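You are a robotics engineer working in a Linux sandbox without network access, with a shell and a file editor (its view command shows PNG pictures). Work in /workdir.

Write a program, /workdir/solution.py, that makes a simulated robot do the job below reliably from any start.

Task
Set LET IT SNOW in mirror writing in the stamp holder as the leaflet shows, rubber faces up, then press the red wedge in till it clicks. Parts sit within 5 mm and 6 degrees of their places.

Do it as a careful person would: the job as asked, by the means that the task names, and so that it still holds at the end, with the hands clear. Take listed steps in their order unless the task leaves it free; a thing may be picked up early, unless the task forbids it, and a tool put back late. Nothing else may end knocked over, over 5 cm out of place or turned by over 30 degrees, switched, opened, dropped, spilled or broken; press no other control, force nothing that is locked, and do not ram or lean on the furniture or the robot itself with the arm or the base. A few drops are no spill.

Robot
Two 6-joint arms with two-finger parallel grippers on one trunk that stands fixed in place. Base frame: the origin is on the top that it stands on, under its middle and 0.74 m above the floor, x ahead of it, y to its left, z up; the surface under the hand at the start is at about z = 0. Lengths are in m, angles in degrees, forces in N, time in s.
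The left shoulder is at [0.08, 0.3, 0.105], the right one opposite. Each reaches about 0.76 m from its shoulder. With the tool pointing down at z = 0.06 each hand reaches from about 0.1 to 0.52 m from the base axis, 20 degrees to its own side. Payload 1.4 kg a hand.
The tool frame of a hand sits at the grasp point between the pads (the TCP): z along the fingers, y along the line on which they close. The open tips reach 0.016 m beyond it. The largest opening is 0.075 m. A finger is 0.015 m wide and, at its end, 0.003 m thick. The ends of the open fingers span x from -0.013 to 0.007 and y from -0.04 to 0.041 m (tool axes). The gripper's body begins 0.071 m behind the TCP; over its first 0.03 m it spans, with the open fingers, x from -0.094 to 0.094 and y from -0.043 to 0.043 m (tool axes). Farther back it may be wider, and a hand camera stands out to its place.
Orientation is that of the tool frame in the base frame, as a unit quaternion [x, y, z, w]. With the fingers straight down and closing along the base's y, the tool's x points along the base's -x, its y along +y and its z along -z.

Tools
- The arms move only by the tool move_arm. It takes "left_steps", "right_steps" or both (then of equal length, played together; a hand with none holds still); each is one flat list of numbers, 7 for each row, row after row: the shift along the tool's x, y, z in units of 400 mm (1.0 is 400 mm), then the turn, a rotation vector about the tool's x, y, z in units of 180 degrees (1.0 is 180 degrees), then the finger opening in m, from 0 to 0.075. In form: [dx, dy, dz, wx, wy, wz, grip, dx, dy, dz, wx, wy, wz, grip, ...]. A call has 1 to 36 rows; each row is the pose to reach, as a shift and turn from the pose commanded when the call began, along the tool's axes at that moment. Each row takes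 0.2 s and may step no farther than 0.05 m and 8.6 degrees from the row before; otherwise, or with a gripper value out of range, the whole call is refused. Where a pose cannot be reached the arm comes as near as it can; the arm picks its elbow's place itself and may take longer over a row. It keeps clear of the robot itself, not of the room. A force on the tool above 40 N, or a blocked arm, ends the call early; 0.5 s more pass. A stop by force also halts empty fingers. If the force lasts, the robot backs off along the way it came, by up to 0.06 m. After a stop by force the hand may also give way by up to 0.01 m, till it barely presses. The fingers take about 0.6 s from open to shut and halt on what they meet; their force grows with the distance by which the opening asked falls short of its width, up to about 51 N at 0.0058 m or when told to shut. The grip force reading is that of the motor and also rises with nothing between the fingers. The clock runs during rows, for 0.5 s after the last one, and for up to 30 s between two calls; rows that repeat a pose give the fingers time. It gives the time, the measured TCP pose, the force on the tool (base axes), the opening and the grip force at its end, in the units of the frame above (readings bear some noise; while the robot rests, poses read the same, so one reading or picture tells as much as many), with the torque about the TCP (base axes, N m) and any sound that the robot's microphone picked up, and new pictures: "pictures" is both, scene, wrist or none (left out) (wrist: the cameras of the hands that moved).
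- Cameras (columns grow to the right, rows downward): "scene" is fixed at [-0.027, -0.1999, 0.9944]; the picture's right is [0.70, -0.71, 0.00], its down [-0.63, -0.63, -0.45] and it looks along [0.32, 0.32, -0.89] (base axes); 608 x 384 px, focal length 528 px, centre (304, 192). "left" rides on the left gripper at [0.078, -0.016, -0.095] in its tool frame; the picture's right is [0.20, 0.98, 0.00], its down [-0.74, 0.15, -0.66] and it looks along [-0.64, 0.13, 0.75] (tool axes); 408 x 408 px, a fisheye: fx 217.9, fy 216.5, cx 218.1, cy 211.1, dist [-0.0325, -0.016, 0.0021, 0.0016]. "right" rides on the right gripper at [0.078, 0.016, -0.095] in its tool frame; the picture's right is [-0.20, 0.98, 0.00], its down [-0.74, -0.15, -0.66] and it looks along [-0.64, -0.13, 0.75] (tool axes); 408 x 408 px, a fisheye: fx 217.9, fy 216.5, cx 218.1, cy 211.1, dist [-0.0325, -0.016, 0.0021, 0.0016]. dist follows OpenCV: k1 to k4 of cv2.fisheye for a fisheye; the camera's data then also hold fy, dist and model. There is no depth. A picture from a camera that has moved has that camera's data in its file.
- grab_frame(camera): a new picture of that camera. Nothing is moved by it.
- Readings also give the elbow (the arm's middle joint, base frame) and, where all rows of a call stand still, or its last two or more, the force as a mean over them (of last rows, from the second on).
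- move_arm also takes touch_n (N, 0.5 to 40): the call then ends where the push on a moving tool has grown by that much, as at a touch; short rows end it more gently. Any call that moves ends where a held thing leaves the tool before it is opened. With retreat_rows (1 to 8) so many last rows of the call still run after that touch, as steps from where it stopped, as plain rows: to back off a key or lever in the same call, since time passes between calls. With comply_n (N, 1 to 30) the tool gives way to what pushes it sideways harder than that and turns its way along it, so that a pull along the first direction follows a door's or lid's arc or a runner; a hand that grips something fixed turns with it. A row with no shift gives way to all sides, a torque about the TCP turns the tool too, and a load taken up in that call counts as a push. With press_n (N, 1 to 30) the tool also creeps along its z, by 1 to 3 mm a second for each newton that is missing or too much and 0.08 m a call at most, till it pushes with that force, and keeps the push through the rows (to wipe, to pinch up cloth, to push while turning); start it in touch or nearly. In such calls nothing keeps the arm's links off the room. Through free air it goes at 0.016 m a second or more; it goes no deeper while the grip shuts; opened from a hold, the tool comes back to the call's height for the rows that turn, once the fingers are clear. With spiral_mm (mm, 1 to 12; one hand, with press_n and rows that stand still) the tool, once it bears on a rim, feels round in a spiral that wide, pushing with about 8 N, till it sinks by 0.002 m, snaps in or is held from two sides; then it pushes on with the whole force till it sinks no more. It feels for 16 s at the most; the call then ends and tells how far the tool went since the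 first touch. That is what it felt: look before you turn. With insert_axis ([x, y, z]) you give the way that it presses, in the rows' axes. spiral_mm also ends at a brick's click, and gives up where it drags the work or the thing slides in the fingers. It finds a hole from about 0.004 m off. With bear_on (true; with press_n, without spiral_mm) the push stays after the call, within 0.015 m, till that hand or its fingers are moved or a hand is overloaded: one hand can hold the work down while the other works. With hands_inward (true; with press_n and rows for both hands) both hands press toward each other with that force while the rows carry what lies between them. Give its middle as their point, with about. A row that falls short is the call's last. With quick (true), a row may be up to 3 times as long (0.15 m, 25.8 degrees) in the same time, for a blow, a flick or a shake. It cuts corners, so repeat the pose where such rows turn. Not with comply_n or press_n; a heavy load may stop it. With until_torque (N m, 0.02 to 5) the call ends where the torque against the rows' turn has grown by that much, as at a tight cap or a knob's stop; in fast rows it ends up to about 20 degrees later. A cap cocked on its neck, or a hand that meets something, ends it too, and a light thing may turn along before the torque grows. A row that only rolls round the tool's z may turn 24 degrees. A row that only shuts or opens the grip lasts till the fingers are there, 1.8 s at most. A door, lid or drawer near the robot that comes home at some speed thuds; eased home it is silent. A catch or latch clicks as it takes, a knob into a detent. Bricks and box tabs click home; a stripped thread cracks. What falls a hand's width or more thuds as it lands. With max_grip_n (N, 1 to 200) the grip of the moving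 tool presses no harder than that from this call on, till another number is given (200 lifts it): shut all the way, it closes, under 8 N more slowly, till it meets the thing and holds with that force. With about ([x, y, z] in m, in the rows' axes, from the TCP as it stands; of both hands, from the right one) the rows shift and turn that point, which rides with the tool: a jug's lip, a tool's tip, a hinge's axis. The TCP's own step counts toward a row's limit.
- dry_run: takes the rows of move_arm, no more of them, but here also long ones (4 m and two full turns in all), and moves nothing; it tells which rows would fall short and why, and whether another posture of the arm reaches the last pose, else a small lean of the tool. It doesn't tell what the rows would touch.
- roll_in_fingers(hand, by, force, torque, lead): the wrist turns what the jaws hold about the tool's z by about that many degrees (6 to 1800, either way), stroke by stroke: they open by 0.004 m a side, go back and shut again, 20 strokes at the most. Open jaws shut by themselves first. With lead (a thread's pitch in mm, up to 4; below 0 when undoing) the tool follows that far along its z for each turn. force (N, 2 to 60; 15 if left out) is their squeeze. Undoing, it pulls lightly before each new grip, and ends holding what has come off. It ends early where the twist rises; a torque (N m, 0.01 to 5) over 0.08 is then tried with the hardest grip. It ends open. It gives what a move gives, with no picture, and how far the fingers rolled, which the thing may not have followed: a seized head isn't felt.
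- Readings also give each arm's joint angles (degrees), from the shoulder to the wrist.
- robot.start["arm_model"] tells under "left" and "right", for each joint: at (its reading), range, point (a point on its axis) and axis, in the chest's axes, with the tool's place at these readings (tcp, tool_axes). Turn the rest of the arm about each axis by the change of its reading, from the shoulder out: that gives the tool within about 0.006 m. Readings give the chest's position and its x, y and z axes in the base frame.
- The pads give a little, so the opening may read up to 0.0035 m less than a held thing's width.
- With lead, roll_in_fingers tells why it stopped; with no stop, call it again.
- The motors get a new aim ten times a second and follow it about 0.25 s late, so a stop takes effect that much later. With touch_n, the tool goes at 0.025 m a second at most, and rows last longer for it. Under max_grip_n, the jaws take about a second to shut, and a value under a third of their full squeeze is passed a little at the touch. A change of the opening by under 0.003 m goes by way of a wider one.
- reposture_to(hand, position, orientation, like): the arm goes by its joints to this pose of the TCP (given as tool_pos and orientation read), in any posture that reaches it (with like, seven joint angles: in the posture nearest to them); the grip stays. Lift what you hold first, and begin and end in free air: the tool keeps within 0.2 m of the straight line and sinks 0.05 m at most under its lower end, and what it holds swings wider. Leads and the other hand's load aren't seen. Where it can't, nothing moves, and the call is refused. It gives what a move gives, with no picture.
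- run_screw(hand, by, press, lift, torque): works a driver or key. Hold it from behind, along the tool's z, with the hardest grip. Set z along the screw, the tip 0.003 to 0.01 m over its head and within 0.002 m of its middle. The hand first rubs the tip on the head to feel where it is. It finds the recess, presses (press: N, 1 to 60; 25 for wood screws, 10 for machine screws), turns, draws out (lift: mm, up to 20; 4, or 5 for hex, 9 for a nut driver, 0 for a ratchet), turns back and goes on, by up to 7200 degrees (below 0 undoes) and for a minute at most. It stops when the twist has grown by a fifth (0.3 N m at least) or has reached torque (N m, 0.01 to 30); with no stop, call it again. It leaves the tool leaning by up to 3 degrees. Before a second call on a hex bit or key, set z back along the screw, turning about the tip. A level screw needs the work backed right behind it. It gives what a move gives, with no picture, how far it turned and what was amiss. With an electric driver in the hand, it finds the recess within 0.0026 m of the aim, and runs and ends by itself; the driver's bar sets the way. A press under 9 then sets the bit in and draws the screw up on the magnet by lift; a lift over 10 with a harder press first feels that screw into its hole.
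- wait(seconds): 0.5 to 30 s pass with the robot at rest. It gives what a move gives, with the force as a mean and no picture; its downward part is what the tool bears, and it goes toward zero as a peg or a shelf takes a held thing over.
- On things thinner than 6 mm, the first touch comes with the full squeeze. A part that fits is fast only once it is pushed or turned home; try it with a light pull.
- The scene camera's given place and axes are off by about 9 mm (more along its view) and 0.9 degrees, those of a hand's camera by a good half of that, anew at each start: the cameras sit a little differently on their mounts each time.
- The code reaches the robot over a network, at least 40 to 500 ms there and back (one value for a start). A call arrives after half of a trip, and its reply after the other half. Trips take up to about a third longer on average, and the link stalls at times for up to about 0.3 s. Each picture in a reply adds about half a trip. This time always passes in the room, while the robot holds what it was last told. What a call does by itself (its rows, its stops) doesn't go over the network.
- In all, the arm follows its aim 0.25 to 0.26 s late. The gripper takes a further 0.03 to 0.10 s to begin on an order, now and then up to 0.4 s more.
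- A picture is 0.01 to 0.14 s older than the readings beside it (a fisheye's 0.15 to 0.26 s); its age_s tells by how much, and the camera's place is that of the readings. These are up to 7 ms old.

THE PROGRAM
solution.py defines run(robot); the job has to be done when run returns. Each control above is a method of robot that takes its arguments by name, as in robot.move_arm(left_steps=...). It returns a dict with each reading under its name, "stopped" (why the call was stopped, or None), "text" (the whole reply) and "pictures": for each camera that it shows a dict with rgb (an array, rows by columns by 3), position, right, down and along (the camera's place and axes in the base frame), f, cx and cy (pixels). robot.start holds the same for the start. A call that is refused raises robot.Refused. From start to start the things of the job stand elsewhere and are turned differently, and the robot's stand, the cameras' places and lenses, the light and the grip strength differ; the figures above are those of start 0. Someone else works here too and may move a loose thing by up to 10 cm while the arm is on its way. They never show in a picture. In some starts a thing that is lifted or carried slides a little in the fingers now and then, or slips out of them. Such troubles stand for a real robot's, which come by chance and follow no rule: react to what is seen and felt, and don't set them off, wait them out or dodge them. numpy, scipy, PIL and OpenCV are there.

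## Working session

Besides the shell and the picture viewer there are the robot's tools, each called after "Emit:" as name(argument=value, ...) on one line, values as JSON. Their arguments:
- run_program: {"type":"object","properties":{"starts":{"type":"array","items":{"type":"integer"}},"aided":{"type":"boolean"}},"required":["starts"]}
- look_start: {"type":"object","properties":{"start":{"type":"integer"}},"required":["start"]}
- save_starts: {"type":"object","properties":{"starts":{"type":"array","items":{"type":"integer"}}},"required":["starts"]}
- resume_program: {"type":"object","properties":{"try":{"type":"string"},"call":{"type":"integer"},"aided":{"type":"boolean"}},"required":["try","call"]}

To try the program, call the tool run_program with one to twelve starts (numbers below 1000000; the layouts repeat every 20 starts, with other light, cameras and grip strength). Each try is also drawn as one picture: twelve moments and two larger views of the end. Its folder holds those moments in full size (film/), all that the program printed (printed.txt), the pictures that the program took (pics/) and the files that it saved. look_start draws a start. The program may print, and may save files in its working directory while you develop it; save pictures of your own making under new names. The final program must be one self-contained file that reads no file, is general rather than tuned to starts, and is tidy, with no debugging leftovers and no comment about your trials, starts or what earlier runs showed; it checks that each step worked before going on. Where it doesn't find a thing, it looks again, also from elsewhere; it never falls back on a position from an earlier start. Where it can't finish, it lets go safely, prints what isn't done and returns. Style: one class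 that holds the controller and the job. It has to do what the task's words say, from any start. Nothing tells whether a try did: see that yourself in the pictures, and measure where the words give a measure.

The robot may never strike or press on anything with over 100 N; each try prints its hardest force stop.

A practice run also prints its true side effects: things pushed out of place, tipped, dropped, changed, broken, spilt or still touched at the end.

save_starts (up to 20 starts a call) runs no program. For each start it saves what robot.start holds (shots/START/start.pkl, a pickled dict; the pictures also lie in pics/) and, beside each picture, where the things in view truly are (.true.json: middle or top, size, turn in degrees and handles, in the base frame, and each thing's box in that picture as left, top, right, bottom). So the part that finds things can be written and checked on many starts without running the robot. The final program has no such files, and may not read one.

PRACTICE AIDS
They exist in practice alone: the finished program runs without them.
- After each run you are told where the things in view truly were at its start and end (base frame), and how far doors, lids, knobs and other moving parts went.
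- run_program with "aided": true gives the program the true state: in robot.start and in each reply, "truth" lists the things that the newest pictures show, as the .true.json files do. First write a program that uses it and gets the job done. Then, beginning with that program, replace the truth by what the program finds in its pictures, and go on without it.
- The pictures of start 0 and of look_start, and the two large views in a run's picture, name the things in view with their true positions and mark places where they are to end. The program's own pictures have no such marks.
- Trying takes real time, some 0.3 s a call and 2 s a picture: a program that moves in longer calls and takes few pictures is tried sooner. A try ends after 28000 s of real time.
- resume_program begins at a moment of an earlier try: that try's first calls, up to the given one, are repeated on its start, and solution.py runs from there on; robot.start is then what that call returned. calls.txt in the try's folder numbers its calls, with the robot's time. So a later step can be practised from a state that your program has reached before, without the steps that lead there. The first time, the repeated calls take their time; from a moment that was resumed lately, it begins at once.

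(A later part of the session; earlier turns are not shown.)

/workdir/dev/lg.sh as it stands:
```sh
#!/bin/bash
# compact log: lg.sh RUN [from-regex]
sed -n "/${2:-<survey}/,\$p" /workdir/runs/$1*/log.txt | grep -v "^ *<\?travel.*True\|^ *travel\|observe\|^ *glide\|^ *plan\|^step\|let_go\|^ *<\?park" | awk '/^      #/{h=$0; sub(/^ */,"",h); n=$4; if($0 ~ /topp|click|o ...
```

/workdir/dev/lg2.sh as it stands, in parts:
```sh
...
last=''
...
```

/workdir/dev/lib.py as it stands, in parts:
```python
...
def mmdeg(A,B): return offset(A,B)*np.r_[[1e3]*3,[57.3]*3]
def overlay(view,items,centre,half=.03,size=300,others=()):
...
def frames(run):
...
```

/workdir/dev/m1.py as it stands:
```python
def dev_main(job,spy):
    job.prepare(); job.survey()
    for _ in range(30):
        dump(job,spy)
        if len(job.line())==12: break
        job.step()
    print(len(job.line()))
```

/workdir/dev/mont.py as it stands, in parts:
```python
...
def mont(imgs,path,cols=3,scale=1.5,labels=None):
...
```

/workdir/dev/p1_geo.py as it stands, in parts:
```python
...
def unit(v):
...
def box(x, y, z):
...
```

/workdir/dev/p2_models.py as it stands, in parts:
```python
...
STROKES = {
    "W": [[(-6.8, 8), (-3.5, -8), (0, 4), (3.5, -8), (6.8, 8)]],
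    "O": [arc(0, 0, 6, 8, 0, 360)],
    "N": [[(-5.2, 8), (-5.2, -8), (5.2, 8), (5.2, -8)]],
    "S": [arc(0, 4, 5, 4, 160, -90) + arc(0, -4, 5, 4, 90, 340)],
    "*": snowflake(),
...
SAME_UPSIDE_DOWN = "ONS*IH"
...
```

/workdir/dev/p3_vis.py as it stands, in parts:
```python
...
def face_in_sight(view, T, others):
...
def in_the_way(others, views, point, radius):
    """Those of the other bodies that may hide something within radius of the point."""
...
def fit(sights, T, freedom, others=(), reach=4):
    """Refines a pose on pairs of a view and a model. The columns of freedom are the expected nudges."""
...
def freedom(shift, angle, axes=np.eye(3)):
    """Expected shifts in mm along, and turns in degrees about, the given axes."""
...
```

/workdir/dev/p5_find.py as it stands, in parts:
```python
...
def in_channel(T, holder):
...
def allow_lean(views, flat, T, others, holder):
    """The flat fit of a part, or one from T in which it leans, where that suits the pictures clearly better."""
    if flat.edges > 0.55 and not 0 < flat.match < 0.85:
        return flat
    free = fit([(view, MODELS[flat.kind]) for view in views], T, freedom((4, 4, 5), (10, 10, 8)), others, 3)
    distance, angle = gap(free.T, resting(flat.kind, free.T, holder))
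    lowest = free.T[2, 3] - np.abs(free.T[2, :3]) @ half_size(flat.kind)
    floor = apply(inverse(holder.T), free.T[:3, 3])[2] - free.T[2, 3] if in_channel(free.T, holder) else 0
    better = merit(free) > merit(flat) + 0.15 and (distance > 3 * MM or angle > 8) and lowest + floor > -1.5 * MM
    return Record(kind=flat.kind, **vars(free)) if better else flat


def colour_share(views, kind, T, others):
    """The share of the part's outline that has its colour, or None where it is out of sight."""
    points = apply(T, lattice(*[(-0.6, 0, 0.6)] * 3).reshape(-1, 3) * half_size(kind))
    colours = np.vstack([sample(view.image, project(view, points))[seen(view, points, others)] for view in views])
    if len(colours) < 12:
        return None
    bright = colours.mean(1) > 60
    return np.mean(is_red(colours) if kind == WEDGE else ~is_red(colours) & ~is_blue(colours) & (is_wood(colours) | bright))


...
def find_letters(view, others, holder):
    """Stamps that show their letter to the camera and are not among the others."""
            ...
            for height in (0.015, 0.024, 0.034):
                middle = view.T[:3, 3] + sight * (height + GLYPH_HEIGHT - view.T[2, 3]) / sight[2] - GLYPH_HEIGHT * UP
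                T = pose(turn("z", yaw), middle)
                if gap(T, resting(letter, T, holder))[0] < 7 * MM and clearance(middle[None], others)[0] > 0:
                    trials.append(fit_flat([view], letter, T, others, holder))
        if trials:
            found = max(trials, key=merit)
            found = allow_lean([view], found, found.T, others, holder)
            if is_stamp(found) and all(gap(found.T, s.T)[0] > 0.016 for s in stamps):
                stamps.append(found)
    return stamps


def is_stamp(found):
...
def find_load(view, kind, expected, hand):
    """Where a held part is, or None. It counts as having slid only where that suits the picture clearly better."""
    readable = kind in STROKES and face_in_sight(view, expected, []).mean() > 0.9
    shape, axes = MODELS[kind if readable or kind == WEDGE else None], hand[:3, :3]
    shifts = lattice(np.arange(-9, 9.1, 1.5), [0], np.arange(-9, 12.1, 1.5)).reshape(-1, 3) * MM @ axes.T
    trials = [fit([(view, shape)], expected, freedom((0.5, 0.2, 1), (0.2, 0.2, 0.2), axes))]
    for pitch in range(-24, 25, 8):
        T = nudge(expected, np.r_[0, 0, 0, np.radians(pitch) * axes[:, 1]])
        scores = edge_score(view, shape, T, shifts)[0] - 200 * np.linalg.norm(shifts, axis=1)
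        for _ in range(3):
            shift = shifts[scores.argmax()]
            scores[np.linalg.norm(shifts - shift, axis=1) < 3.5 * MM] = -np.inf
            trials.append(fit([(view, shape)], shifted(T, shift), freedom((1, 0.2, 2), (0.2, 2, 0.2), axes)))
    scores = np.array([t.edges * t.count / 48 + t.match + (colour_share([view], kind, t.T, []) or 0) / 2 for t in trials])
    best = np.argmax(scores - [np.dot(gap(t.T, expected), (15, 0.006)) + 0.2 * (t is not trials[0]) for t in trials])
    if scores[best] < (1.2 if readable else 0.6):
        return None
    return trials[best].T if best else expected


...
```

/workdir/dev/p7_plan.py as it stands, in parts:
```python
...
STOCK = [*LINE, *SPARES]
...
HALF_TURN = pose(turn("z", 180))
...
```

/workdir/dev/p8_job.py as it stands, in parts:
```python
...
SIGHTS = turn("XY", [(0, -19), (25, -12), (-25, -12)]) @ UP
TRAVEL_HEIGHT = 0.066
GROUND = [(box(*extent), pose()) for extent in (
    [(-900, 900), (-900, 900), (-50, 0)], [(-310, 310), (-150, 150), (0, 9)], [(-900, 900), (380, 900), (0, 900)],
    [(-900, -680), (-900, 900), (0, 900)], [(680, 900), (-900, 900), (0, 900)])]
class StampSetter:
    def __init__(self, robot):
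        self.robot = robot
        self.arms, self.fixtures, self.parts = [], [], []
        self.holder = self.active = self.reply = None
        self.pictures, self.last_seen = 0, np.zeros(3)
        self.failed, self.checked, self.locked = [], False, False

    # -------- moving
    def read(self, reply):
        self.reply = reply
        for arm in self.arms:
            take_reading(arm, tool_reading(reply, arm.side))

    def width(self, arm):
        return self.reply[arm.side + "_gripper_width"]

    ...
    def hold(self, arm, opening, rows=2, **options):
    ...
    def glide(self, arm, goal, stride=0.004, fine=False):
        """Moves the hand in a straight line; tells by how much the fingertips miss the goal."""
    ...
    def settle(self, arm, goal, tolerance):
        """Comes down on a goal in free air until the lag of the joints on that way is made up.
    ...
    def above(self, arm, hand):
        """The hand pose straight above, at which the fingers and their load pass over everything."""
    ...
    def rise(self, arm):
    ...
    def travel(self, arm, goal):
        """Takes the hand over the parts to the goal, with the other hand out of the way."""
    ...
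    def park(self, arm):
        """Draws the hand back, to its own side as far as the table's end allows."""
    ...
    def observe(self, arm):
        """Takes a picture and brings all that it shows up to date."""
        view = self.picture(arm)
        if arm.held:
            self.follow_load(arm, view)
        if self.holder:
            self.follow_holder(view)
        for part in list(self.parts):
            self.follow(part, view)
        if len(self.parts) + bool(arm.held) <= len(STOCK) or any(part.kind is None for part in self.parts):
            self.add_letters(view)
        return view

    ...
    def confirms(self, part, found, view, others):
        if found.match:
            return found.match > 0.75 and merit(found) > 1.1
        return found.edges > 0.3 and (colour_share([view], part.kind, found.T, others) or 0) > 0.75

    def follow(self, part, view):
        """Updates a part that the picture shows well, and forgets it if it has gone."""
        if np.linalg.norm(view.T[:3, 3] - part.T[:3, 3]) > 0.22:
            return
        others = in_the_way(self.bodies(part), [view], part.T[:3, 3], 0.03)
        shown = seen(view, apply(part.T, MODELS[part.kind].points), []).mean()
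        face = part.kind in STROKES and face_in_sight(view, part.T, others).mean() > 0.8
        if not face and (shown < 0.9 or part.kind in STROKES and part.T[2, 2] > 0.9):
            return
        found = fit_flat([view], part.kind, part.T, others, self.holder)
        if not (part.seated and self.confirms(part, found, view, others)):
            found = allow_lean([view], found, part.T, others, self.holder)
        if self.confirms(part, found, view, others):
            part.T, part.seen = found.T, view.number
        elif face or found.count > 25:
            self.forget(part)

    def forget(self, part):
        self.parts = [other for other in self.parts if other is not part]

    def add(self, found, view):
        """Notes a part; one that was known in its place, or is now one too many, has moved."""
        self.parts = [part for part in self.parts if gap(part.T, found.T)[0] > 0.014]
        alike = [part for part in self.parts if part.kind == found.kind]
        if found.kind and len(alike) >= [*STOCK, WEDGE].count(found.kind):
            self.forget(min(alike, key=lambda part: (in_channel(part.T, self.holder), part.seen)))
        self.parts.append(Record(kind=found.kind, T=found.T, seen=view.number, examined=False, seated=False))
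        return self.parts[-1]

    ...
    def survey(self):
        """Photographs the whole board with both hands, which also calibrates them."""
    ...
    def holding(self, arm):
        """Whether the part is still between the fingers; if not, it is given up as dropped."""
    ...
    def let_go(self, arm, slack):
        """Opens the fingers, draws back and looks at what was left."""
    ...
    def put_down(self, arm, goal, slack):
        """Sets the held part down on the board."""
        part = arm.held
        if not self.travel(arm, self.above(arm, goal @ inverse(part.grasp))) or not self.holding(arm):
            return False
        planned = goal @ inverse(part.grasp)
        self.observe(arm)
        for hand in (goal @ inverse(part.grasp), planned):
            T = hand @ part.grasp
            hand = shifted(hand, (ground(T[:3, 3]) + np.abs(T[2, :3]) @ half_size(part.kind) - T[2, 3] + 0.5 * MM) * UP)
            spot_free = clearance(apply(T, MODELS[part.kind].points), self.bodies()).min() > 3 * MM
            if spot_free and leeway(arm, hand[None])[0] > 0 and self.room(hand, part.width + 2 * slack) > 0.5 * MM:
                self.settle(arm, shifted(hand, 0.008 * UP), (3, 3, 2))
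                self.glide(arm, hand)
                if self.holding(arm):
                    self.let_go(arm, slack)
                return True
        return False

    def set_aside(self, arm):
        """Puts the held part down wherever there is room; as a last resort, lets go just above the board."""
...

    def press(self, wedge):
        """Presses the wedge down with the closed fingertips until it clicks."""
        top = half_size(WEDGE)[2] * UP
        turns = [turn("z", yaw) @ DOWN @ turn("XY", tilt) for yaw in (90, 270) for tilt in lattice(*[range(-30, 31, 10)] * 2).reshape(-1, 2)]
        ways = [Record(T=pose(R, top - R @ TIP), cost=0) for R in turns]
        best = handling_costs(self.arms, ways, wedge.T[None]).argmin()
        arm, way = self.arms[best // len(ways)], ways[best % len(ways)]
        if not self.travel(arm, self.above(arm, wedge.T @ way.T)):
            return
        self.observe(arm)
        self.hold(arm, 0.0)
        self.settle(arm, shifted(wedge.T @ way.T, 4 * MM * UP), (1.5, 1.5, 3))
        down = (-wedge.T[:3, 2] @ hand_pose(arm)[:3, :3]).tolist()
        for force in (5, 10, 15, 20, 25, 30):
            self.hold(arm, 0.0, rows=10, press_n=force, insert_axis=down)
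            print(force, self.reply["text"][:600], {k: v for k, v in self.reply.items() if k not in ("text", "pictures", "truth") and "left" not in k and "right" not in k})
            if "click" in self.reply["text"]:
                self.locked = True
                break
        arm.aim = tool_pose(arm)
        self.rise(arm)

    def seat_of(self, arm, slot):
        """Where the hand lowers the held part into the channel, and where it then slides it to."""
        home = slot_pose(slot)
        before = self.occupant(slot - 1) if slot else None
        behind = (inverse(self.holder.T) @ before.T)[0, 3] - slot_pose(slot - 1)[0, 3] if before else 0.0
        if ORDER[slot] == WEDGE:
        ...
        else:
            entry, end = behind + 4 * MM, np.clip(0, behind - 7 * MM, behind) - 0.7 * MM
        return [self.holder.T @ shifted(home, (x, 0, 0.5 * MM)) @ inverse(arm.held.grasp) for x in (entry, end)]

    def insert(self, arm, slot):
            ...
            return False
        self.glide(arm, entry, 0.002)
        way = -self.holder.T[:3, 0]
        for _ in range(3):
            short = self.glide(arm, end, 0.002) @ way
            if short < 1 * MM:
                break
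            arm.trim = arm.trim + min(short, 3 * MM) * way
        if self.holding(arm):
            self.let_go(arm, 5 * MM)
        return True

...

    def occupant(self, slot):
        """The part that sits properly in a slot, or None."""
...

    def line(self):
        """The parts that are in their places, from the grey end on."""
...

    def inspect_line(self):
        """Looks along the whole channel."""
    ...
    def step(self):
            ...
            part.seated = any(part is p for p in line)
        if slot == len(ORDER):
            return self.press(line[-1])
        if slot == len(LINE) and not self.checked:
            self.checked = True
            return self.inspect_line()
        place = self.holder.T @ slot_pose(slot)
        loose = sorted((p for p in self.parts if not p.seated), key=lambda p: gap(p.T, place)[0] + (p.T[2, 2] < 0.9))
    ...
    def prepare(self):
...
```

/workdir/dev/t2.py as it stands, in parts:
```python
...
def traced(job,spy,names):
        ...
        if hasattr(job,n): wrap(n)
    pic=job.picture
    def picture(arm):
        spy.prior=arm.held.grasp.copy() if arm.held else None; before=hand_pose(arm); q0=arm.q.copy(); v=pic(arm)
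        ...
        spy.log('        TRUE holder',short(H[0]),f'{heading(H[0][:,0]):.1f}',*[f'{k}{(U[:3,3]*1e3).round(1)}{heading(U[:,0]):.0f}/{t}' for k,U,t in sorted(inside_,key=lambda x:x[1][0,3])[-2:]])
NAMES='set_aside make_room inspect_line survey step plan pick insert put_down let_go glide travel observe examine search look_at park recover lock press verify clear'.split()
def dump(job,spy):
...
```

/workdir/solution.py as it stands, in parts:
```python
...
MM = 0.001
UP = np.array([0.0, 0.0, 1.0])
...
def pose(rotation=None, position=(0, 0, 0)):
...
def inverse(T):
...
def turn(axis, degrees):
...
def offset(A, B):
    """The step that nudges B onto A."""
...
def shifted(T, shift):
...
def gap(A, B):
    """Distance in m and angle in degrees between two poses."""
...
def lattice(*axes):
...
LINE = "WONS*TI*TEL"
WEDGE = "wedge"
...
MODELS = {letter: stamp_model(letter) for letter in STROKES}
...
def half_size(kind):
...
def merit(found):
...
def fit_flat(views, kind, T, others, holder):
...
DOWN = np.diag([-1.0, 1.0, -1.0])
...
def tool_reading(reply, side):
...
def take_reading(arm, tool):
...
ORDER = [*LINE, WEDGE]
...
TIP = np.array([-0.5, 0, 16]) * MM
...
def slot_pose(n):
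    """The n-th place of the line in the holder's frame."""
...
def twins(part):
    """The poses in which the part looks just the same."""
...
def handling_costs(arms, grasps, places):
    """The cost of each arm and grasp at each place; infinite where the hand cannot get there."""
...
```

```bash
cd /workdir/dev; python - <<'E'
s=open('p8_job.py').read()
def rep(a,b,n=1):
    global s
    assert s.count(a)>=1,a
    s=s.replace(a,b)
rep('''        self.failed, self.checked, self.locked = [], False, False
''','''        self.failed, self.expected, self.checked, self.locked = [], 0, False, False
''')
rep('''        for arm in self.arms:
            take_reading(arm, tool_reading(reply, arm.side))
''','''        for arm in self.arms:
            take_reading(arm, tool_reading(reply, arm.side))
        if any(sound in str(reply.get("heard")) for sound in ("snap", "click")) and self.expected >= len(LINE):
            self.locked = True
''')
rep('''        if found.match:
            return found.match > 0.75 and merit(found) > 1.1
''','''        if found.match:
            return found.match > 0.72 and (part.seated or merit(found) > 1.1)
''')
rep('''        elif face or found.count > 25:
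            self.forget(part)
''','''        elif found.match < 0.55 and (face or found.count > 25):
            self.forget(part)

    def extend_line(self, view):
        """Notes stamps that the picture shows in the next places of the line."""
        while (slot := len(self.line())) < len(LINE):
            T = self.holder.T @ slot_pose(slot)
            others = self.fixtures + [(s, p.T) for p in self.parts if gap(p.T, T)[0] > 0.014 for s in MODELS[p.kind].solids]
            found = fit_flat([view], LINE[slot], T, others, self.holder)
            if found.match < 0.8 or not self.in_slot(found, slot):
                return
            self.add(found, view).seated = True
''')
rep('''            self.follow(part, view)
''','''            self.follow(part, view)
        if self.holder:
            self.extend_line(view)
''')
i=s.index('    def occupant('); j=s.index('    def line(')
s=s[:i]+'''    def in_slot(self, part, slot):
        """Whether the part sits well enough in the slot; the stamps after it push it the rest of the way."""
        allowed = np.array([7, 2.5, 2.5] if slot < len(LINE) - 1 else [3.5, 2.5, 2.5] if slot < len(LINE) else [5, 3, 4.5]) * MM
        misses = [np.abs(offset(inverse(self.holder.T) @ T, slot_pose(slot))) for T in twins(part)]
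        return part.kind == ORDER[slot] and any((m[:3] < allowed).all() and np.degrees(np.linalg.norm(m[3:])) < 6 for m in misses)

    def occupant(self, slot):
        return next((part for part in self.parts if part.kind == ORDER[slot] and self.in_slot(part, slot)), None)

'''+s[j:]
i=s.index('    def press('); j=s.index('    def seat_of(')
s=s[:i]+'''    def press(self, wedge):
        """Presses the wedge down with the closed fingertips until it clicks."""
        tilts = lattice(*[range(-30, 31, 10)] * 2).reshape(-1, 2)
        ways = [Record(T=pose(R, half_size(WEDGE)[2] * UP - R @ TIP), cost=0.1 * (yaw % 180 == 0))
                for yaw in (0, 90, 180, 270) for R in turn("z", yaw) @ DOWN @ turn("XY", tilts)]
        best = handling_costs(self.arms, ways, wedge.T[None]).argmin()
        arm, way = self.arms[best // len(ways)], ways[best % len(ways)]
        if not self.travel(arm, self.above(arm, wedge.T @ way.T)):
            return
        self.observe(arm)
        if len(self.line()) < len(ORDER):
            return
        goal, up = self.line()[-1].T @ way.T, self.holder.T[:3, 2]
        self.hold(arm, 0.0)
        self.settle(arm, shifted(goal, 0.006 * up), (1.5, 1.5, 3))
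        for depth in np.arange(0, 0.02, 0.003):
            self.glide(arm, shifted(goal, -depth * up))
            if self.locked and depth > 0 or self.reply["stopped"] or self.reply[arm.side + "_contact_force"][2] > 22:
                break
        self.glide(arm, shifted(goal, 0.012 * up), 0.008)
        self.rise(arm)

'''+s[j:]
rep('''        if self.holding(arm):
            self.let_go(arm, 5 * MM)
''','''        if self.holding(arm):
            self.expected = slot + 1
            self.let_go(arm, 5 * MM)
''')
rep('''        if slot == len(ORDER):
            return self.press(line[-1])
        if slot == len(LINE) and not self.checked:
            self.checked = True
            return self.inspect_line()
''','''        doubtful, self.expected = slot < self.expected, slot
        if doubtful or slot >= len(LINE) and not self.checked:
            self.checked = slot >= len(LINE)
            return self.inspect_line()
        if slot == len(ORDER):
            return self.press(line[-1])
''')
s+='''
    def work(self):
        """Goes step by step until the wedge has clicked, or until many steps have brought no progress."""
        self.prepare()
        self.survey()
        longest = fruitless = 0
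        while not self.locked and fruitless < PATIENCE:
            self.step()
            fruitless = 0 if len(self.line()) > longest else fruitless + 1
            longest = max(longest, len(self.line()))

    def finish(self):
        """Empties the hands, checks the result, and draws both arms back."""
        for arm in self.arms:
            if arm.held:
                self.set_aside(arm)
        self.inspect_line()
        for arm in self.arms:
            self.park(arm)
        missing = [kind for slot, kind in enumerate(ORDER) if not (self.holder and self.occupant(slot))]
        if missing or not self.locked:
            print("Not done. Not seen in place:", ", ".join(missing) or "nothing", "- wedge locked:", self.locked)
        else:
            print("Done: the line is set and the wedge has clicked.")
'''
rep("TRAVEL_HEIGHT = 0.066\n","TRAVEL_HEIGHT = 0.066\nPATIENCE = 24\n")
open('p8_job.py','w').write(s)
s=open('t2.py').read()
import re
i=s.index("snd=["); j=s.index("\n",i)
s=s[:i]+"snd=['sound '+str(r['heard'])] if r.get('heard') else []"+s[j:]
s=s.replace("'set_aside make_room","'finish set_aside make_room")
s=s.replace('''    pic=job.picture
''','''    st=job.step
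    def step():
        dump(job,spy); return st()
    job.step=step
    pic=job.picture
''')
open('t2.py','w').write(s)
open('m1.py','w').write('''def dev_main(job,spy):
    job.work(); job.finish()
''')
E
cat p[0-9]_*.py t2.py m1.py > ../solution.py; python -c "import ast;ast.parse(open('/workdir/solution.py').read())"
```

```text
(no output)
```

Emit:
run_program(starts=[5], aided=true)

```text
start 5: the program ran to its end; ended at 977 s after 463 calls; force stops 0; side effects: none; picture: runs/025_start5/film.png
truly, at the start (base frame, m): stamp holder middle [0.31, 0.12, 0.021], turned -90.0 degrees; letter w stamp middle [0.329, 0.404, 0.024], turned -143.0 degrees; letter o stamp middle [0.511, -0.084, 0.024], turned 31.0 degrees; letter n stamp middle [0.414, -0.171, 0.024], turned 109.0 degrees; letter s stamp middle [0.412, 0.224, 0.024], turned -73.0 degrees; snowflake stamp middle [0.328, 0.349, 0.024], turned -46.0 degrees; letter t stamp middle [0.201, 0.014, 0.015], turned -132.0 degrees; letter i stamp middle [0.31, -0.152, 0.024], turned 9.0 degrees; snowflake stamp middle [0.491, 0.148, 0.024], turned 175.0 degrees; letter t stamp middle [0.482, 0.026, 0.024], turned -148.0 degrees; letter e stamp middle [0.256, 0.03, 0.024], turned -15.0 degrees; letter l stamp middle [0.504, 0.213, 0.024], turned -26.0 degrees; locking wedge middle [0.481, 0.071, 0.025], turned 140.0 degrees; letter h stamp middle [0.465, 0.33, 0.024], turned -90.0 degrees; letter a stamp middle [0.395, 0.12, 0.024], turned -90.0 degrees; blue project board middle [0.37, 0.12, 0.009], turned -90.0 degrees
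truly, at the end (base frame, m): stamp holder middle [0.31, 0.12, 0.021], turned -90.0 degrees; letter w stamp middle [0.31, 0.23, 0.036], turned -90.0 degrees; letter o stamp middle [0.31, 0.21, 0.036], turned -90.0 degrees; letter n stamp middle [0.31, 0.19, 0.036], turned 90.0 degrees; letter s stamp middle [0.31, 0.17, 0.036], turned -90.0 degrees; snowflake stamp middle [0.31, 0.09, 0.036], turned -90.0 degrees; letter t stamp middle [0.31, 0.13, 0.036], turned -90.0 degrees; letter i stamp middle [0.31, 0.11, 0.036], turned 90.0 degrees; snowflake stamp middle [0.311, 0.15, 0.036], turned 90.0 degrees; letter t stamp middle [0.31, 0.07, 0.036], turned -90.0 degrees; letter e stamp middle [0.311, 0.05, 0.036], turned -90.0 degrees; letter l stamp middle [0.31, 0.03, 0.036], turned -90.0 degrees; locking wedge middle [0.31, 0.009, 0.037], turned 90.0 degrees; letter h stamp middle [0.465, 0.33, 0.024], turned -90.0 degrees; blue project board middle [0.37, 0.12, 0.009], turned -90.0 degrees; letter a stamp middle [0.395, 0.12, 0.024], turned -90.0 degrees
Not done. Not seen in place: wedge - wedge locked: True
t 977.0 calls 463 pics 97 cpu 70
```

```bash
cd /workdir/dev; ./lg2.sh 025 | grep -v "^ {\|<step\|<plan move\|<look_at" | cut -c1-140 | head -90
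```

```text
<survey None 18.6s
 T [ -0. -60. 21.] 0.0
 pick W@[-284.1 -40.5 24. ]/-53/up1.00 move(left c1.40 w24 slot0 to[-110. -60.])
 insert left 0
 H*ASLENIO*TTw HELD sure1 moved[0.0 0.0 -0.0 -0.0 -0.0 -0.0] W e[-0.3 0.2 -0.3] -0.8 tilt0
 H*ASLENIO*TTw HELD sure1 moved[-0.0 -0.0 0.0 -0.0 -0.0 -0.0] W e[-0.7 0.5 -0.5] -0.1 tilt1
 H*ASLENIO*TTwW W e[-1.3 2.2 -1. ] -3.0 tilt8
 T [ -0. -60. 21.] 0.0 W[-109. 1. 16.]0/8
 inspect_line
 look_at [-85.5 -59.6 41. ] 0.15
 H*ASLENIO*TTwW W e[-1.2 2.6 -1. ] -3.0 tilt8
 look_at [ -0.8 -59.9 41. ] 0.15
 H*ASLENIO*TTwW W e[-1.7 0.7 -1. ] -2.2 tilt8
 look_at [ 84.4 -59.9 41. ] 0.15
 <inspect_line None 0.9s
 pick O@[204.2 141.1 24. ]/121/up1.00 move(right c2.96 w24 slotNone to[80. 60.])
 put_down right [80. 60. 24.] 0.006
 H*ASLENI*TTwWO O e[-0.8 -4. 3.1] -2.8 tilt0
 pick O@[78.2 60. 27.1]/91/up1.00 move(left c1.31 w24 slot1 to[-90. -60.])
 <pick False 2.0s
 search [78.2 60. 27.1] <function StampSetter.step.<lo
 look_at [78.2 60. 20. ] 0.2
 <search True 1.8s
 pick O@[78.6 64.3 24. ]/94/up1.00 move(left c1.66 w24 slot1 to[-90. -60.])
 insert left 1
 H*ASLENI*TTwW HELD sure1 moved[1.6 -0.1 -1.3 0.0 7.7 -0.0] O e[-2. -0.3 0.4] -0.1 tilt0
 H*ASLENI*TTwW HELD sure1 moved[0.0 0.0 -0.0 0.0 -0.0 -0.0] O e[-1.5 0.2 -0.1] -0.1 tilt8
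 T [ -0. -60. 21.] 0.0 W[-110. 0. 15.]0/0 O[-86. 0. 15.]1/0
 pick N@[290.9 44.1 24. ]/19/up1.00 move(right c1.77 w24 slot2 to[-71. -60.])
 <pick False 0.9s
 pick N@[249.6 115. 24. ]/11/up1.00 move(right c1.81 w24 slot2 to[-71. -60.])
 insert right 2
 H*ASLEI*TTwWO HELD sure1 moved[0.0 0.0 0.0 -0.0 -0.0 0.0] N e[ 2.5 -0.1 1.5] 0.2 tilt0
 H*ASLEI*TTwWO HELD sure1 moved[0.0 0.0 -0.0 -0.0 -0.0 -0.0] N e[ 1.7 -0. 1.5] -0.2 tilt0
 H*ASLEI*TTwWO HELD sure1 moved[0.0 0.0 0.0 0.0 0.0 -0.0] N e[ 2.1 -0. 1.4] -0.2 tilt0
 T [ -0. -60. 21.] 0.0 O[-90. 0. 15.]0/0 N[-70. 0. 15.]180/0
 pick S@[-104.1 42.3 24. ]/18/up1.00 move(left c1.12 w24 slot3 to[-50. -60.])
 insert left 3
 H*ALEI*TTwWON HELD sure1 moved[-0.0 0.0 0.0 0.0 0.0 0.0] S e[-0. 0.5 0.2] 0.5 tilt0
 H*ALEI*TTwWON HELD sure1 moved[0.0 0.0 -0.0 0.0 0.0 0.0] S e[0.6 0.2 0.1] 0.2 tilt0
 T [ -0. -60. 21.] 0.0 N[-70. 0. 15.]180/0 S[-50. 0. 15.]0/0
 pick *@[-28.1 121.1 24. ]/86/up1.00 move(left c1.23 w24 slot4 to[-30. -60.])
 insert left 4
 H*ALEITTwWONS HELD sure1 moved[0.0 -0.0 0.0 -0.0 0.0 0.0] * e[-0.5 0.1 -2. ] 0.1 tilt1
 H*ALEITTwWONS HELD sure1 moved[-0.0 0.0 -0.0 0.0 0.0 0.0] * e[-0.9 -0.2 -2.2] 0.1 tilt0
 T [ -0. -60. 21.] 0.0 S[-50. 0. 15.]0/0 *[-30. 0. 15.]180/0
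 pick T@[ 105.5 -168.4 15. ]/-42/up1.00 move(left c1.16 w24 slot5 to[-10. -60.])
 insert left 5
 H*ALEITwWONS* HELD sure1 moved[-0.0 0.0 -0.0 0.0 0.0 0.0] T e[ 0.5 0.1 -1.7] 0.4 tilt1
 H*ALEITwWONS* HELD sure1 moved[-0.0 0.0 -0.0 -0.0 -0.0 -0.0] T e[ 0.8 -0.4 -1.4] -0.0 tilt1
 T [ -0. -60. 21.] 0.0 *[-30. 0. 15.]180/0 T[-10. 0. 15.]0/0
 pick I@[272.1 -59.9 24. ]/98/up1.00 move(right c1.50 w24 slot6 to[ 10. -60.])
 insert right 6
 T [ -0. -60. 21.] 0.0 T[-10. 0. 15.]0/0 I[10. 0. 15.]179/0
 pick *@[-229. -41.8 24. ]/44/up1.00 move(left c1.26 w24 slot7 to[ 29. -60.])
 H*ALETwWONS*TI * e[-1. -1.2 3. ] 0.9 tilt0
 insert left 7
 HALETwWONS*TI HELD sure1 moved[0.0 0.0 0.0 0.0 0.0 0.0] * e[-0.9 0.7 1.9] -0.8 tilt1
 HALETwWONS*TI HELD sure1 moved[-0.0 0.0 0.0 0.0 -0.0 -0.0] * e[-1.5 0. 1.3] -0.9 tilt1
 HALETwWONS*TI* S e[ 0.3 0.7 -0. ] 3.9 tilt0
 T [ -0. -60. 21.] 0.0 I[10. 0. 15.]179/0 *[34. 0. 15.]1/0
 pick T@[ 94.2 112.2 24. ]/-58/up1.00 move(left c1.31 w24 slot8 to[ 50. -60.])
 insert left 8
 HALEwWONS*TI* HELD sure1 moved[0.0 -0.0 -0.0 -0.0 -0.0 0.0] T e[-0.3 -0. -0.6] -0.6 tilt1
 HALEwWONS*TI* HELD sure1 moved[-0.0 0.0 -0.0 0.0 0.0 0.0] T e[-0.8 0.1 -0.7] -0.0 tilt1
 T [ -0. -60. 21.] 0.0 *[31. 0. 15.]0/0 T[51. 0. 15.]0/0
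 pick E@[ 89.9 -113.9 24. ]/75/up1.00 move(left c1.07 w24 slot9 to[ 70. -60.])
 HALEwWONS*TI*T E e[-0.4 -2. 3.8] 0.9 tilt0
 insert left 9
 HALwWONS*TI*T HELD sure1 moved[-0.0 0.0 0.0 0.0 0.0 0.0] E e[-2.9 -0.1 3.2] -0.3 tilt2
 HALwWONS*TI*T HELD sure1 moved[-0.0 0.0 0.0 0.0 0.0 -0.0] E e[-2.9 -0.5 3.3] -0.0 tilt2
 T [ -0. -60. 21.] 0.0 T[51. 0. 15.]0/0 E[76. 0. 15.]1/0
 pick L@[-93. 133.9 24. ]/66/up1.00 move(left c1.45 w24 slot10 to[ 90. -60.])
 insert left 10
 HAwWONS*TI*TE HELD sure1 moved[1.9 -0.3 -3.6 -0.0 -0.6 -0.0] L e[-2.9 -0. 1.3] 0.9 tilt1
 HAwWONS*TI*TE HELD sure1 moved[0.0 0.0 0.0 -0.0 -0.0 -0.0] L e[-2.7 -0.6 1.6] 0.0 tilt2
 HAwWONS*I*TET T!=L e[ 4. 0.4 -0. ] -0.1 tilt0
 T [ -0. -60. 21.] 0.0 E[76. 0. 15.]1/0 L[98. 0. 15.]0/0
 inspect_line
 look_at [-84.7 -59.5 41. ] 0.15
 look_at [ -0.8 -59.9 41. ] 0.15
 look_at [ 84.7 -59.8 41. ] 0.15
 <inspect_line None 5.8s
 look_at [ 97.5 -59.7 36. ] 0.14
 pick L@[ 97.5 -59.3 36. ]/-0/up1.00 move(left c1.03 w24 slot10 to[ 90. -60.])
 insert left 10
 HAwWONS*I*ETT HELD sure1 moved[2.6 -0.2 -3.0 -0.0 -0.9 -0.0] L e[-1.4 0. 2.3] -0.4 tilt0
 HAwWONS*I*ETT HELD sure1 moved[0.0 0.0 0.0 0.0 0.0 0.0] L e[-1.3 -0.5 2. ] -1.2 tilt1
 HAwWONS*I*ETTL L e[-2.3 0.4 0.3] -1.1 tilt0
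 T [ -0. -60. 21.] 0.0 E[76. 0. 15.]1/0 L[97. 0. 15.]1/0
```

```bash
cd /workdir/dev; sed -n '/^ pick E@/,$p' ../runs/025_start5/log.txt | grep -v "observe\|travel\|^ *glide\|TRUE\|rows12\|<look_at\|plan" | cut -c1-170 | sed 's/  */ /g; s/ after .*//' | awk '/^ #/{h=$4" "$5" "$6" "$7" "$8; if($0~/sound|stopp/)print; next} /<glide/{print "   g",$(NF-5),$(NF-4),$(NF-3),$(NF-1),h; next} {print}' | head -75
```

```text
 pick E@[ 89.9 -113.9 24. ]/75/up1.00 move(left c1.07 w24 slot9 to[ 70. -60.])
 view55 call#281 located1 surprise -0.6 0.7 -0.1 -0.0 -0.0 1.1
 known HALEwWONS*TI*T | E e[-0.4 -2. 3.8] 0.9 tilt0 ; T e[-0.3 1.5 0. ] 0.9 tilt0 ; I e[ 0.1 0.9 -0. ] 2.4 tilt0 ; holder e[ 0.6 -0.1 0. ] 0.1 tilt0
   g 1.1 1.5 -1.2 0.1 rows3 F[ 2. -2. 0.]
   g 1.9 2.4 1.2 -0.0 rows4 F[ 1. -0. 0.]
   g -0.0 -1.1 -2.3 -0.0 rows4 F[ 1. -0. 0.]
   g -1.2 -1.2 1.0 -0.0 rows4 F[-0. 0. 1.] w36.0
   g -1.0 -1.5 0.4 0.1 rows5 F[ 1. -1. -0.]
 <pick True 0.3s 
 insert left 9
 view56 call#291 located1 surprise 0.2 -0.1 -0.1 -0.0 0.0 -1.1
 known HALwWONS*TI*T | * e[ 0.4 0.8 -0. ] 0.0 tilt0 ; T e[ 0.1 0.8 -0. ] 0.2 tilt0 ; I e[ 0.1 0.8 -0. ] 3.1 tilt0 ; holder e[0.1 0.2 0. ] -0.1 tilt0 ; HELD sure
   g 0.8 1.3 -0.1 -0.1 rows3 F[ 1. -1. 1.]
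   g 0.3 0.5 -1.0 0.1 rows4 F[-0. -1. 1.] w22.9
 view57 call#294 located1 surprise 0.7 -0.1 -0.2 0.1 -0.1 -0.1
 known HALwWONS*TI*T | T e[-0. 0.8 -0. ] 0.7 tilt0 ; holder e[0.4 0.2 0. ] -0.1 tilt0 ; HELD sure1 moved[-0.0 0.0 0.0 0.0 0.0 -0.0] E e[-2.9 -0.5 3.3] -0.0 tilt
   g 0.3 0.8 1.4 -0.0 rows6 F[-0. 0. 1.] w22.9
   g -0.4 0.3 2.4 -0.0 rows2 F[ 1. -2. 8.]
   g 3.8 0.2 1.9 -0.8 rows3 F[-0. -4. 9.] w22.9
   g 2.7 0.5 1.7 -1.1 rows2 F[ 0. -3. 11.]
   g 1.1 0.3 1.7 -1.8 rows2 F[-1. -5. 12.] w22.9
 let_go left 0.005
 view58 call#302 located1 surprise -1.4 -1.8 0.5 -0.4 0.5 0.0
 known HALwWONS*TI*TE | holder e[-0. 0.2 0. ] -0.1 tilt0
 <let_go None 1.2s 
 <insert True 2.4s 
<step None 2.7s 
step
 pick L@[-93. 133.9 24. ]/66/up1.00 move(left c1.45 w24 slot10 to[ 90. -60.])
 view59 call#304 located1 surprise -0.3 3.3 0.1 0.2 -0.7 0.8
 known HALwWONS*TI*TE | L e[-0.1 -0.4 0. ] 1.9 tilt0
   g -0.6 0.4 -2.5 0.1 rows3 F[-0. 0. 1.] w35.9
   g -0.1 1.3 1.6 0.1 rows4 F[0. 0. 0.] w35.9
   g -0.4 -0.5 1.1 0.1 rows5 F[-1. -0. 1.] w35.9
 <pick True 0.3s 
 insert left 10
 view60 call#312 located1 surprise 0.8 -1.6 -0.2 0.2 0.0 -0.5
 known HAwWONS*TI*TE | holder e[0.3 0.3 0. ] -0.1 tilt0 ; HELD sure1 moved[1.9 -0.3 -3.6 -0.0 -0.6 -0.0] L e[-2.9 -0. 1.3] 0.9 tilt1
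   g 1.2 0.3 -1.3 0.0 rows13 F[-1. 2. -1.] w23.0
   g 0.5 -0.1 0.3 0.2 rows4 F[-0. 0. 1.] w23.0
 view61 call#315 located1 surprise 0.1 0.5 -0.2 0.2 -0.0 0.1
 known HAwWONS*TI*TE | holder e[0.6 0.2 0. ] -0.1 tilt0 ; HELD sure1 moved[0.0 0.0 0.0 -0.0 -0.0 -0.0] L e[-2.7 -0.6 1.6] 0.0 tilt2
   g 0.1 0.5 0.7 0.3 rows6 F[-1. -0. 1.] w23.0
   g 0.4 0.1 1.3 0.3 rows2 F[0. 0. 4.] w23.0
   g 7.9 1.1 0.5 -1.2 rows5 F[ 2. -2. 3.]
   g 6.4 1.4 0.4 -1.5 rows2 F[-0. -2. 4.] w23.0
   g 2.6 1.2 0.6 -1.7 rows2 F[ 0. -2. 4.]
 let_go left 0.005
 view62 call#323 located1 surprise -1.0 -1.6 -0.1 -0.2 0.4 -0.0
 known HAwWONS*I*TET | T!=L e[ 4. 0.4 -0. ] -0.1 tilt0 ; holder e[0.3 0.2 0. ] -0.2 tilt0
 <let_go None 1.2s 
 <insert True 2.5s 
<step None 2.9s 
step
 inspect_line
 look_at [-84.7 -59.5 41. ] 0.15
 view63 call#325 located1 surprise -1.5 -1.5 0.5 -0.4 0.2 0.8
 known HAwWONS*I*ETT | W e[ 0. 1. -0.] -0.1 tilt0 ; O e[ 0. 0.6 -0. ] -2.4 tilt0 ; holder e[-0.8 0.1 0. ] -0.0 tilt0
 look_at [ -0.8 -59.9 41. ] 0.15
 view64 call#327 located1 surprise 0.3 1.9 0.9 0.1 0.5 -0.7
 known HAwWONS*I*ETT | E e[0.3 0.7 0. ] 1.6 tilt0 ; T e[0.4 0.7 0. ] -1.7 tilt0 ; holder e[-0.3 0.2 0. ] -0.0 tilt0
 look_at [ 84.7 -59.8 41. ] 0.15
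 view65 call#330 located1 surprise 1.0 -0.1 0.3 -0.1 0.1 -0.5
 known HAwWONS*I*ETTL | holder e[0.3 0.2 0. ] -0.0 tilt0
 <inspect_line None 5.8s 
<step None 5.8s 
step
 look_at [ 97.5 -59.7 36. ] 0.14
 view66 call#333 located1 surprise 1.7 2.7 0.8 0.6 -0.6 0.1
 known HAwWONS*I*ETTL | holder e[0.3 0.2 0. ] 0.0 tilt0
<step view66 0.3s 
step
 pick L@[ 97.5 -59.3 36. ]/-0/up1.00 move(left c1.03 w24 slot10 to[ 90. -60.])
 view67 call#335 located1 surprise -0.1 -2.9 -0.7 -0.7 0.1 0.4
 known HAwWONS*I*ETTL | holder e[0.4 0.2 0. ] -0.1 tilt0
```

```bash
cd /workdir/dev; grep -n "^ *known.* [O*E] e\[[^]]* 3\.[0-9 ]*\]" -B2 ../runs/025_start5/log.txt | grep -o "view[0-9]* call" | tr '\n' ' '; cat > c10.py <<'E'
from lib import *
F=frames('025_start5'); ims=[]
for n,k in ((55,'E'),(17,'O'),(16,'O'),(45,'*'),(46,'*'),(47,'*')):
    v=F[n]; c=[T for kk,T in v.parts if kk==k and 0.0262<T[2,3]<0.03]
    if not c: continue
    T=c[0]; U=min([t[1] for t in v.truth if t[0]==k],key=lambda u:gap(u,T)[0])
    others=[(s,T2) for kk,T2 in v.parts if T2 is not T for s in MODELS[kk].solids]
    prev=[T2 for kk,T2 in F[n-1].parts if kk==k]; prev=min(prev,key=lambda u:gap(u,T)[0])
    for nm,S in (('prev',prev),('true',U),('free',T)):
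        f=fit_flat([v],k,S,others,None); print(n,k,nm,mmdeg(f.T,U),round(f.edges,2),round(f.match,2),f.count)
    f=fit([(v,MODELS[k])],T,freedom((4,4,5),(10,10,8)),others,3); print('  free',mmdeg(f.T,U),round(f.edges,2),round(f.match,2),f.count)
    ims+=[overlay(v,[(MODELS[k],X)],U[:3,3],.026,300) for X in (U,T)]
mont(ims,'../v/a.png',4,1,['']*len(ims))
E
python c10.py
```

```text
view18 call view47 call view55 call view56 call view57 call 55 E prev [-0.26 -0.03  0.06 -0.02 -0.05  0.22] 0.53 0.96 72
55 E true [-0.26 -0.03  0.06 -0.02 -0.06  0.24] 0.53 0.96 72
55 E free [-0.26 -0.08  0.07 -0.01 -0.06  0.39] 0.53 0.95 72
  free [-0.47 -2.15  4.15  2.01 -0.46  0.9 ] 0.86 0.95 72
47 * prev [-0.06  0.03  0.03 -0.02  0.03  0.67] 0.61 0.83 72
47 * true [-0.06  0.03  0.03 -0.02  0.03  0.68] 0.61 0.83 72
47 * free [-0.11 -0.    0.03 -0.02  0.03  0.59] 0.61 0.83 72
  free [-1.15 -1.38  3.49  1.16  0.12  0.95] 0.8 0.81 72
```

View /workdir/v/a.png

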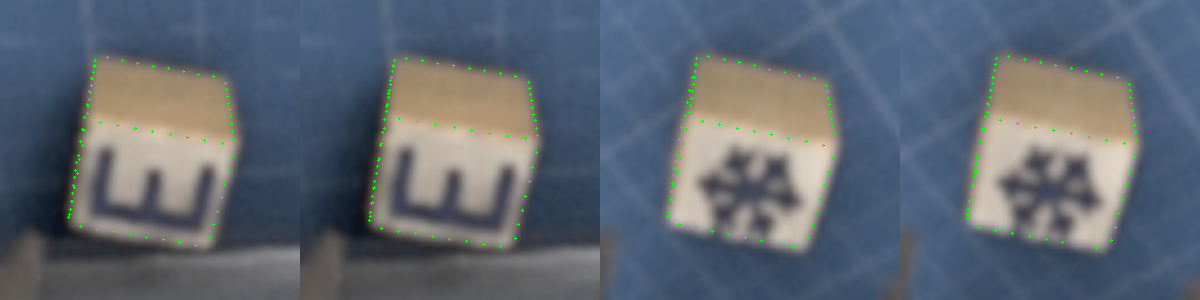

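```bash
cd /workdir/dev; cat > c11.py <<'E'
from lib import *
from collections import defaultdict
W=defaultdict(list); rng=np.random.default_rng(0); bad=0; tot=0
for run in ('020_start2','022_start17','025_start5','021_start14'):
  for n,v in frames(run).items():
    H=[t[1] for t in v.truth if t[0]=='holder']
    if not H or not hasattr(v,'parts'): continue
    holder=Record(kind='holder',T=H[0]); P=[Record(kind=k,T=T) for k,T,tilt in v.truth if k!='holder' and not tilt and T[2,3]<.04]
    v.fingers=v.fingers[:4]
    if v.prior is not None: v.fingers=v.fingers+[(box((-12, 12), (-13, 13), (-16, 16)), v.T@v.hand@v.prior)]
    for p in P:
        if p.kind==WEDGE or np.linalg.norm(v.T[:3,3]-p.T[:3,3])>.22 or rng.random()>(.12 if in_channel(p.T,holder) else .5): continue
        others=in_the_way([(s,q.T) for q in P+[holder] if q is not p for s in MODELS[q.kind].solids],[v],p.T[:3,3],.03)
        f=face_in_sight(v,p.T,others).mean()
        if f<=.6: continue
        r=fit_flat([v],p.kind,p.T,others,holder)
        for k in STROKES:
            for T in ([p.T] if k in SAME_UPSIDE_DOWN else [p.T,p.T@HALF_TURN]):
                if k==p.kind and T is p.T: continue
                w=fit_flat([v],k,T,others,holder)
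                W[(p.kind,k+("" if T is p.T else "'"),f>.9)].append((w.match,w.match-r.match))
for k,x in sorted(W.items(),key=lambda kv:-max(kv[1])[0])[:14]: x=np.array(x); print(k,len(x),x.max(0),np.median(x,0))
E
time python c11.py
```

```text
('T', 'I', np.True_) 28 [ 0.89 -0.06] [ 0.86 -0.1 ]
('I', "T'", np.True_) 20 [ 0.88 -0.05] [ 0.83 -0.12]
('I', 'T', np.True_) 20 [ 0.87 -0.05] [ 0.84 -0.12]
('T', 'I', np.False_) 4 [ 0.86 -0.09] [ 0.85 -0.11]
('N', 'H', np.True_) 12 [ 0.85 -0.07] [ 0.81 -0.12]
('H', 'N', np.True_) 8 [ 0.84 -0.06] [ 0.79 -0.16]
('A', "T'", np.False_) 6 [ 0.82 -0.1 ] [ 0.3  -0.65]
('T', "T'", np.False_) 4 [ 0.82 -0.14] [ 0.8  -0.17]
('E', 'L', np.False_) 4 [ 0.8  -0.16] [ 0.75 -0.21]
('T', "T'", np.True_) 28 [ 0.79 -0.15] [ 0.74 -0.22]
('E', 'L', np.True_) 33 [ 0.78 -0.16] [ 0.65 -0.31]
('H', 'N', np.False_) 1 [ 0.75 -0.21] [ 0.75 -0.21]
('N', 'H', np.False_) 1 [ 0.74 -0.2 ] [ 0.74 -0.2 ]
('A', 'I', np.False_) 6 [ 0.71 -0.21] [ 0.09 -0.86]
real	1m3.718s
user	1m2.483s
sys	0m0.888s
```

```bash
cd /workdir/dev; python - <<'E'
s=open('p5_find.py').read()
def rep(a,b):
    global s
    assert s.count(a)==1,a
    s=s.replace(a,b)
rep('''    better = merit(free) > merit(flat) + 0.15 and (distance > 3 * MM or angle > 8) and lowest + floor > -1.5 * MM
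''','''    better = merit(free) > merit(flat) + 0.15 and (distance > 8 * MM or angle > 9) and lowest + floor > -1.5 * MM
''')
rep('''def colour_share(''','''def proofread(view, found, others):
    """The letter, either way up, that suits a stamp's face best."""
    trials = [Record(kind=letter, **vars(fit([(view, MODELS[letter])], T, freedom((2, 2, 0.2), (0.3, 0.3, 4)), others, 3)))
              for letter in STROKES for T in [found.T, found.T @ HALF_TURN][:1 + (letter not in SAME_UPSIDE_DOWN)]]
    best = max(trials, key=lambda trial: trial.match)
    return best if best.match > found.match + 0.03 else found


def colour_share(''')
rep('''            if is_stamp(found) and all(gap(found.T, s.T)[0] > 0.016 for s in stamps):
                stamps.append(found)
''','''            whole = face_in_sight(view, found.T, others).mean() > 0.8
            if whole and is_stamp(found) and all(gap(found.T, s.T)[0] > 0.016 for s in stamps):
                stamps.append(proofread(view, found, others))
''')
rep('''    return trials[best].T if best else expected
''','''    sight, step = unit(expected[:3, 3] - view.T[:3, 3]), offset(trials[best].T, expected)
    moved = np.linalg.norm(np.cross(step[:3], sight)) / (2 * MM), abs(step[:3] @ sight) / (7 * MM), gap(trials[best].T, expected)[1] / 10
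    return shifted(trials[best].T, 2 * MM * sight) if max(moved) > 1 else expected
''')
open('p5_find.py','w').write(s)
s=open('p8_job.py').read()
rep('''        if self.confirms(part, found, view, others):
            part.T, part.seen = found.T, view.number
''','''        if self.confirms(part, found, view, others):
            if face and not part.proofread and np.linalg.norm(view.T[:3, 3] - part.T[:3, 3]) < 0.18:
                part.proofread, found = True, proofread(view, found, others)
            part.T, part.seen = found.T, view.number
            if found.kind != part.kind:
                self.add(found, view)
''')
rep('''        """Notes a part; one that was known in its place, or is now one too many, has moved."""
        self.parts = [part for part in self.parts if gap(part.T, found.T)[0] > 0.014]
        alike = [part for part in self.parts if part.kind == found.kind]
        if found.kind and len(alike) >= [*STOCK, WEDGE].count(found.kind):
            self.forget(min(alike, key=lambda part: (in_channel(part.T, self.holder), part.seen)))
        self.parts.append(Record(kind=found.kind, T=found.T, seen=view.number, examined=False, seated=False))
''','''        """Notes a part. A loose one that was known in its place, or is now one too many, has moved."""
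        self.parts = [part for part in self.parts if gap(part.T, found.T)[0] > 0.014]
        kind, alike = found.kind, [part for part in self.parts if part.kind == found.kind]
        if kind and len(alike) >= [*STOCK, WEDGE].count(kind):
            oldest = min(alike, key=lambda part: (part.seated, part.seen))
            if oldest.seated and kind != WEDGE:
                kind = None
            else:
                self.forget(oldest)
        self.parts.append(Record(kind=kind, T=found.T, seen=view.number, examined=False, proofread=False, seated=False))
''')
rep('''np.clip(0, behind - 7 * MM, behind) - 0.7 * MM''','''np.clip(0, behind - 9 * MM, behind) - 2 * MM''')
rep('''        self.glide(arm, entry, 0.002)
        way = -self.holder.T[:3, 0]
        for _ in range(3):
            short = self.glide(arm, end, 0.002) @ way
            if short < 1 * MM:
                break
            arm.trim = arm.trim + min(short, 3 * MM) * way
''','''        way = -self.holder.T[:3, 0]
        for _ in range(4):
            short = self.glide(arm, shifted(end, 0.003 * up), 0.002) @ way
            if short < 2 * MM:
                break
            arm.trim = arm.trim + min(short - 1 * MM, 3 * MM) * way
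        self.glide(arm, shifted(end, -1 * MM * way), 0.002)
''')
open('p8_job.py','w').write(s)
E
cat > c12.py <<'E'
from lib import *
F=frames('025_start5'); v=F[62]
holder=Record(kind='holder',T=[T for k,T in v.parts if k=='holder'][0])
others=[(s,T) for k,T in v.parts if not(k=='T' and T[0,3]>.09) for s in MODELS[k].solids]
print([(f.kind,f.T[:3,3]*1e3,round(f.match,2),round(f.edges,2)) for f in find_letters(v,others,holder)])
U=[t[1] for t in v.truth if t[0]=='L'][0]; f=fit_flat([v],'L',U,others,holder); print(f.match,f.edges,face_in_sight(v,U,others).mean())
E
python c12.py; ./lg2.sh 025 | grep -v "^ {\|<step\|<plan move\|<look_at\|HELD" | cut -c1-140 | tail -42; grep sound ../runs/025_start5/log.txt
```

```text
[('T', array([ -9.94, -59.3 ,  35.98]), np.float64(0.94), np.float64(0.35)), ('T', array([102.04, -59.61,  35.97]), np.float64(0.82), np.float64(0.63))]
0.9193772275721626 0.6476323757476271 1.0
 <inspect_line None 5.8s
 look_at [ 97.5 -59.7 36. ] 0.14
 pick L@[ 97.5 -59.3 36. ]/-0/up1.00 move(left c1.03 w24 slot10 to[ 90. -60.])
 insert left 10
 HAwWONS*I*ETTL L e[-2.3 0.4 0.3] -1.1 tilt0
 T [ -0. -60. 21.] 0.0 E[76. 0. 15.]1/0 L[97. 0. 15.]1/0
 inspect_line
 look_at [-84.5 -59.7 41. ] 0.15
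 look_at [ -0.6 -59.9 41. ] 0.15
 HAwWONS*I*ETTL S e[ 0.3 0.6 -0. ] 3.6 tilt0
 look_at [ 84.8 -59.5 41. ] 0.15
 <inspect_line None 1.1s
 look_at [ 96.5 -59.7 36. ] 0.14
 pick L@[ 96.6 -59.4 36. ]/0/up1.00 move(left c1.02 w24 slot10 to[ 90. -60.])
 insert left 10
 T [ -0. -60. 21.] 0.0 E[76. 0. 15.]1/0 L[100. 0. 15.]1/0
 inspect_line
 look_at [-84.6 -59.6 41. ] 0.15
 look_at [ -0.8 -59.9 41. ] 0.15
 look_at [ 85. -59.8 41. ] 0.15
 <inspect_line None 1.3s
 look_at [ 99.9 -59.5 36. ] 0.14
 pick L@[ 99.7 -59.3 36. ]/1/up1.00 move(left c1.03 w24 slot10 to[ 90. -60.])
 insert left 10
 HAwWONS*I*TTLE I e[-0.1 0.9 -0. ] 3.6 tilt0
 T [ -0. -60. 21.] 0.0 E[70. 0. 15.]0/0 L[90. 0. 15.]0/0
 inspect_line
 look_at [-84.9 -59.6 41. ] 0.15
 look_at [ -0.8 -59.9 41. ] 0.15
 look_at [ 84.7 -59.7 41. ] 0.15
 <inspect_line None 0.9s
 pick wedge@[ 49.2 111.1 25. ]/50/up1.00 move(left c1.34 w24 slot11 to[108. -60.])
 insert left 11
 T [ -0. -60. 21.] 0.0 L[90. 0. 15.]0/0 wedge[111. 0. 16.]180/0
finish
 inspect_line
 look_at [-84.8 -59.2 41. ] 0.15
 look_at [ -0.8 -59.9 41. ] 0.15
 HAWONS*I*TTLEw wedge e[ 0.2 1.6 -0. ] 6.7 tilt0
 look_at [ 85.1 -59.8 41. ] 0.15
 <inspect_line None 1.9s
<finish None 2.0s
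      #449 t946.2 l rows2 F[ 1. -2.  7.] w23.2 g45  sound snap
```

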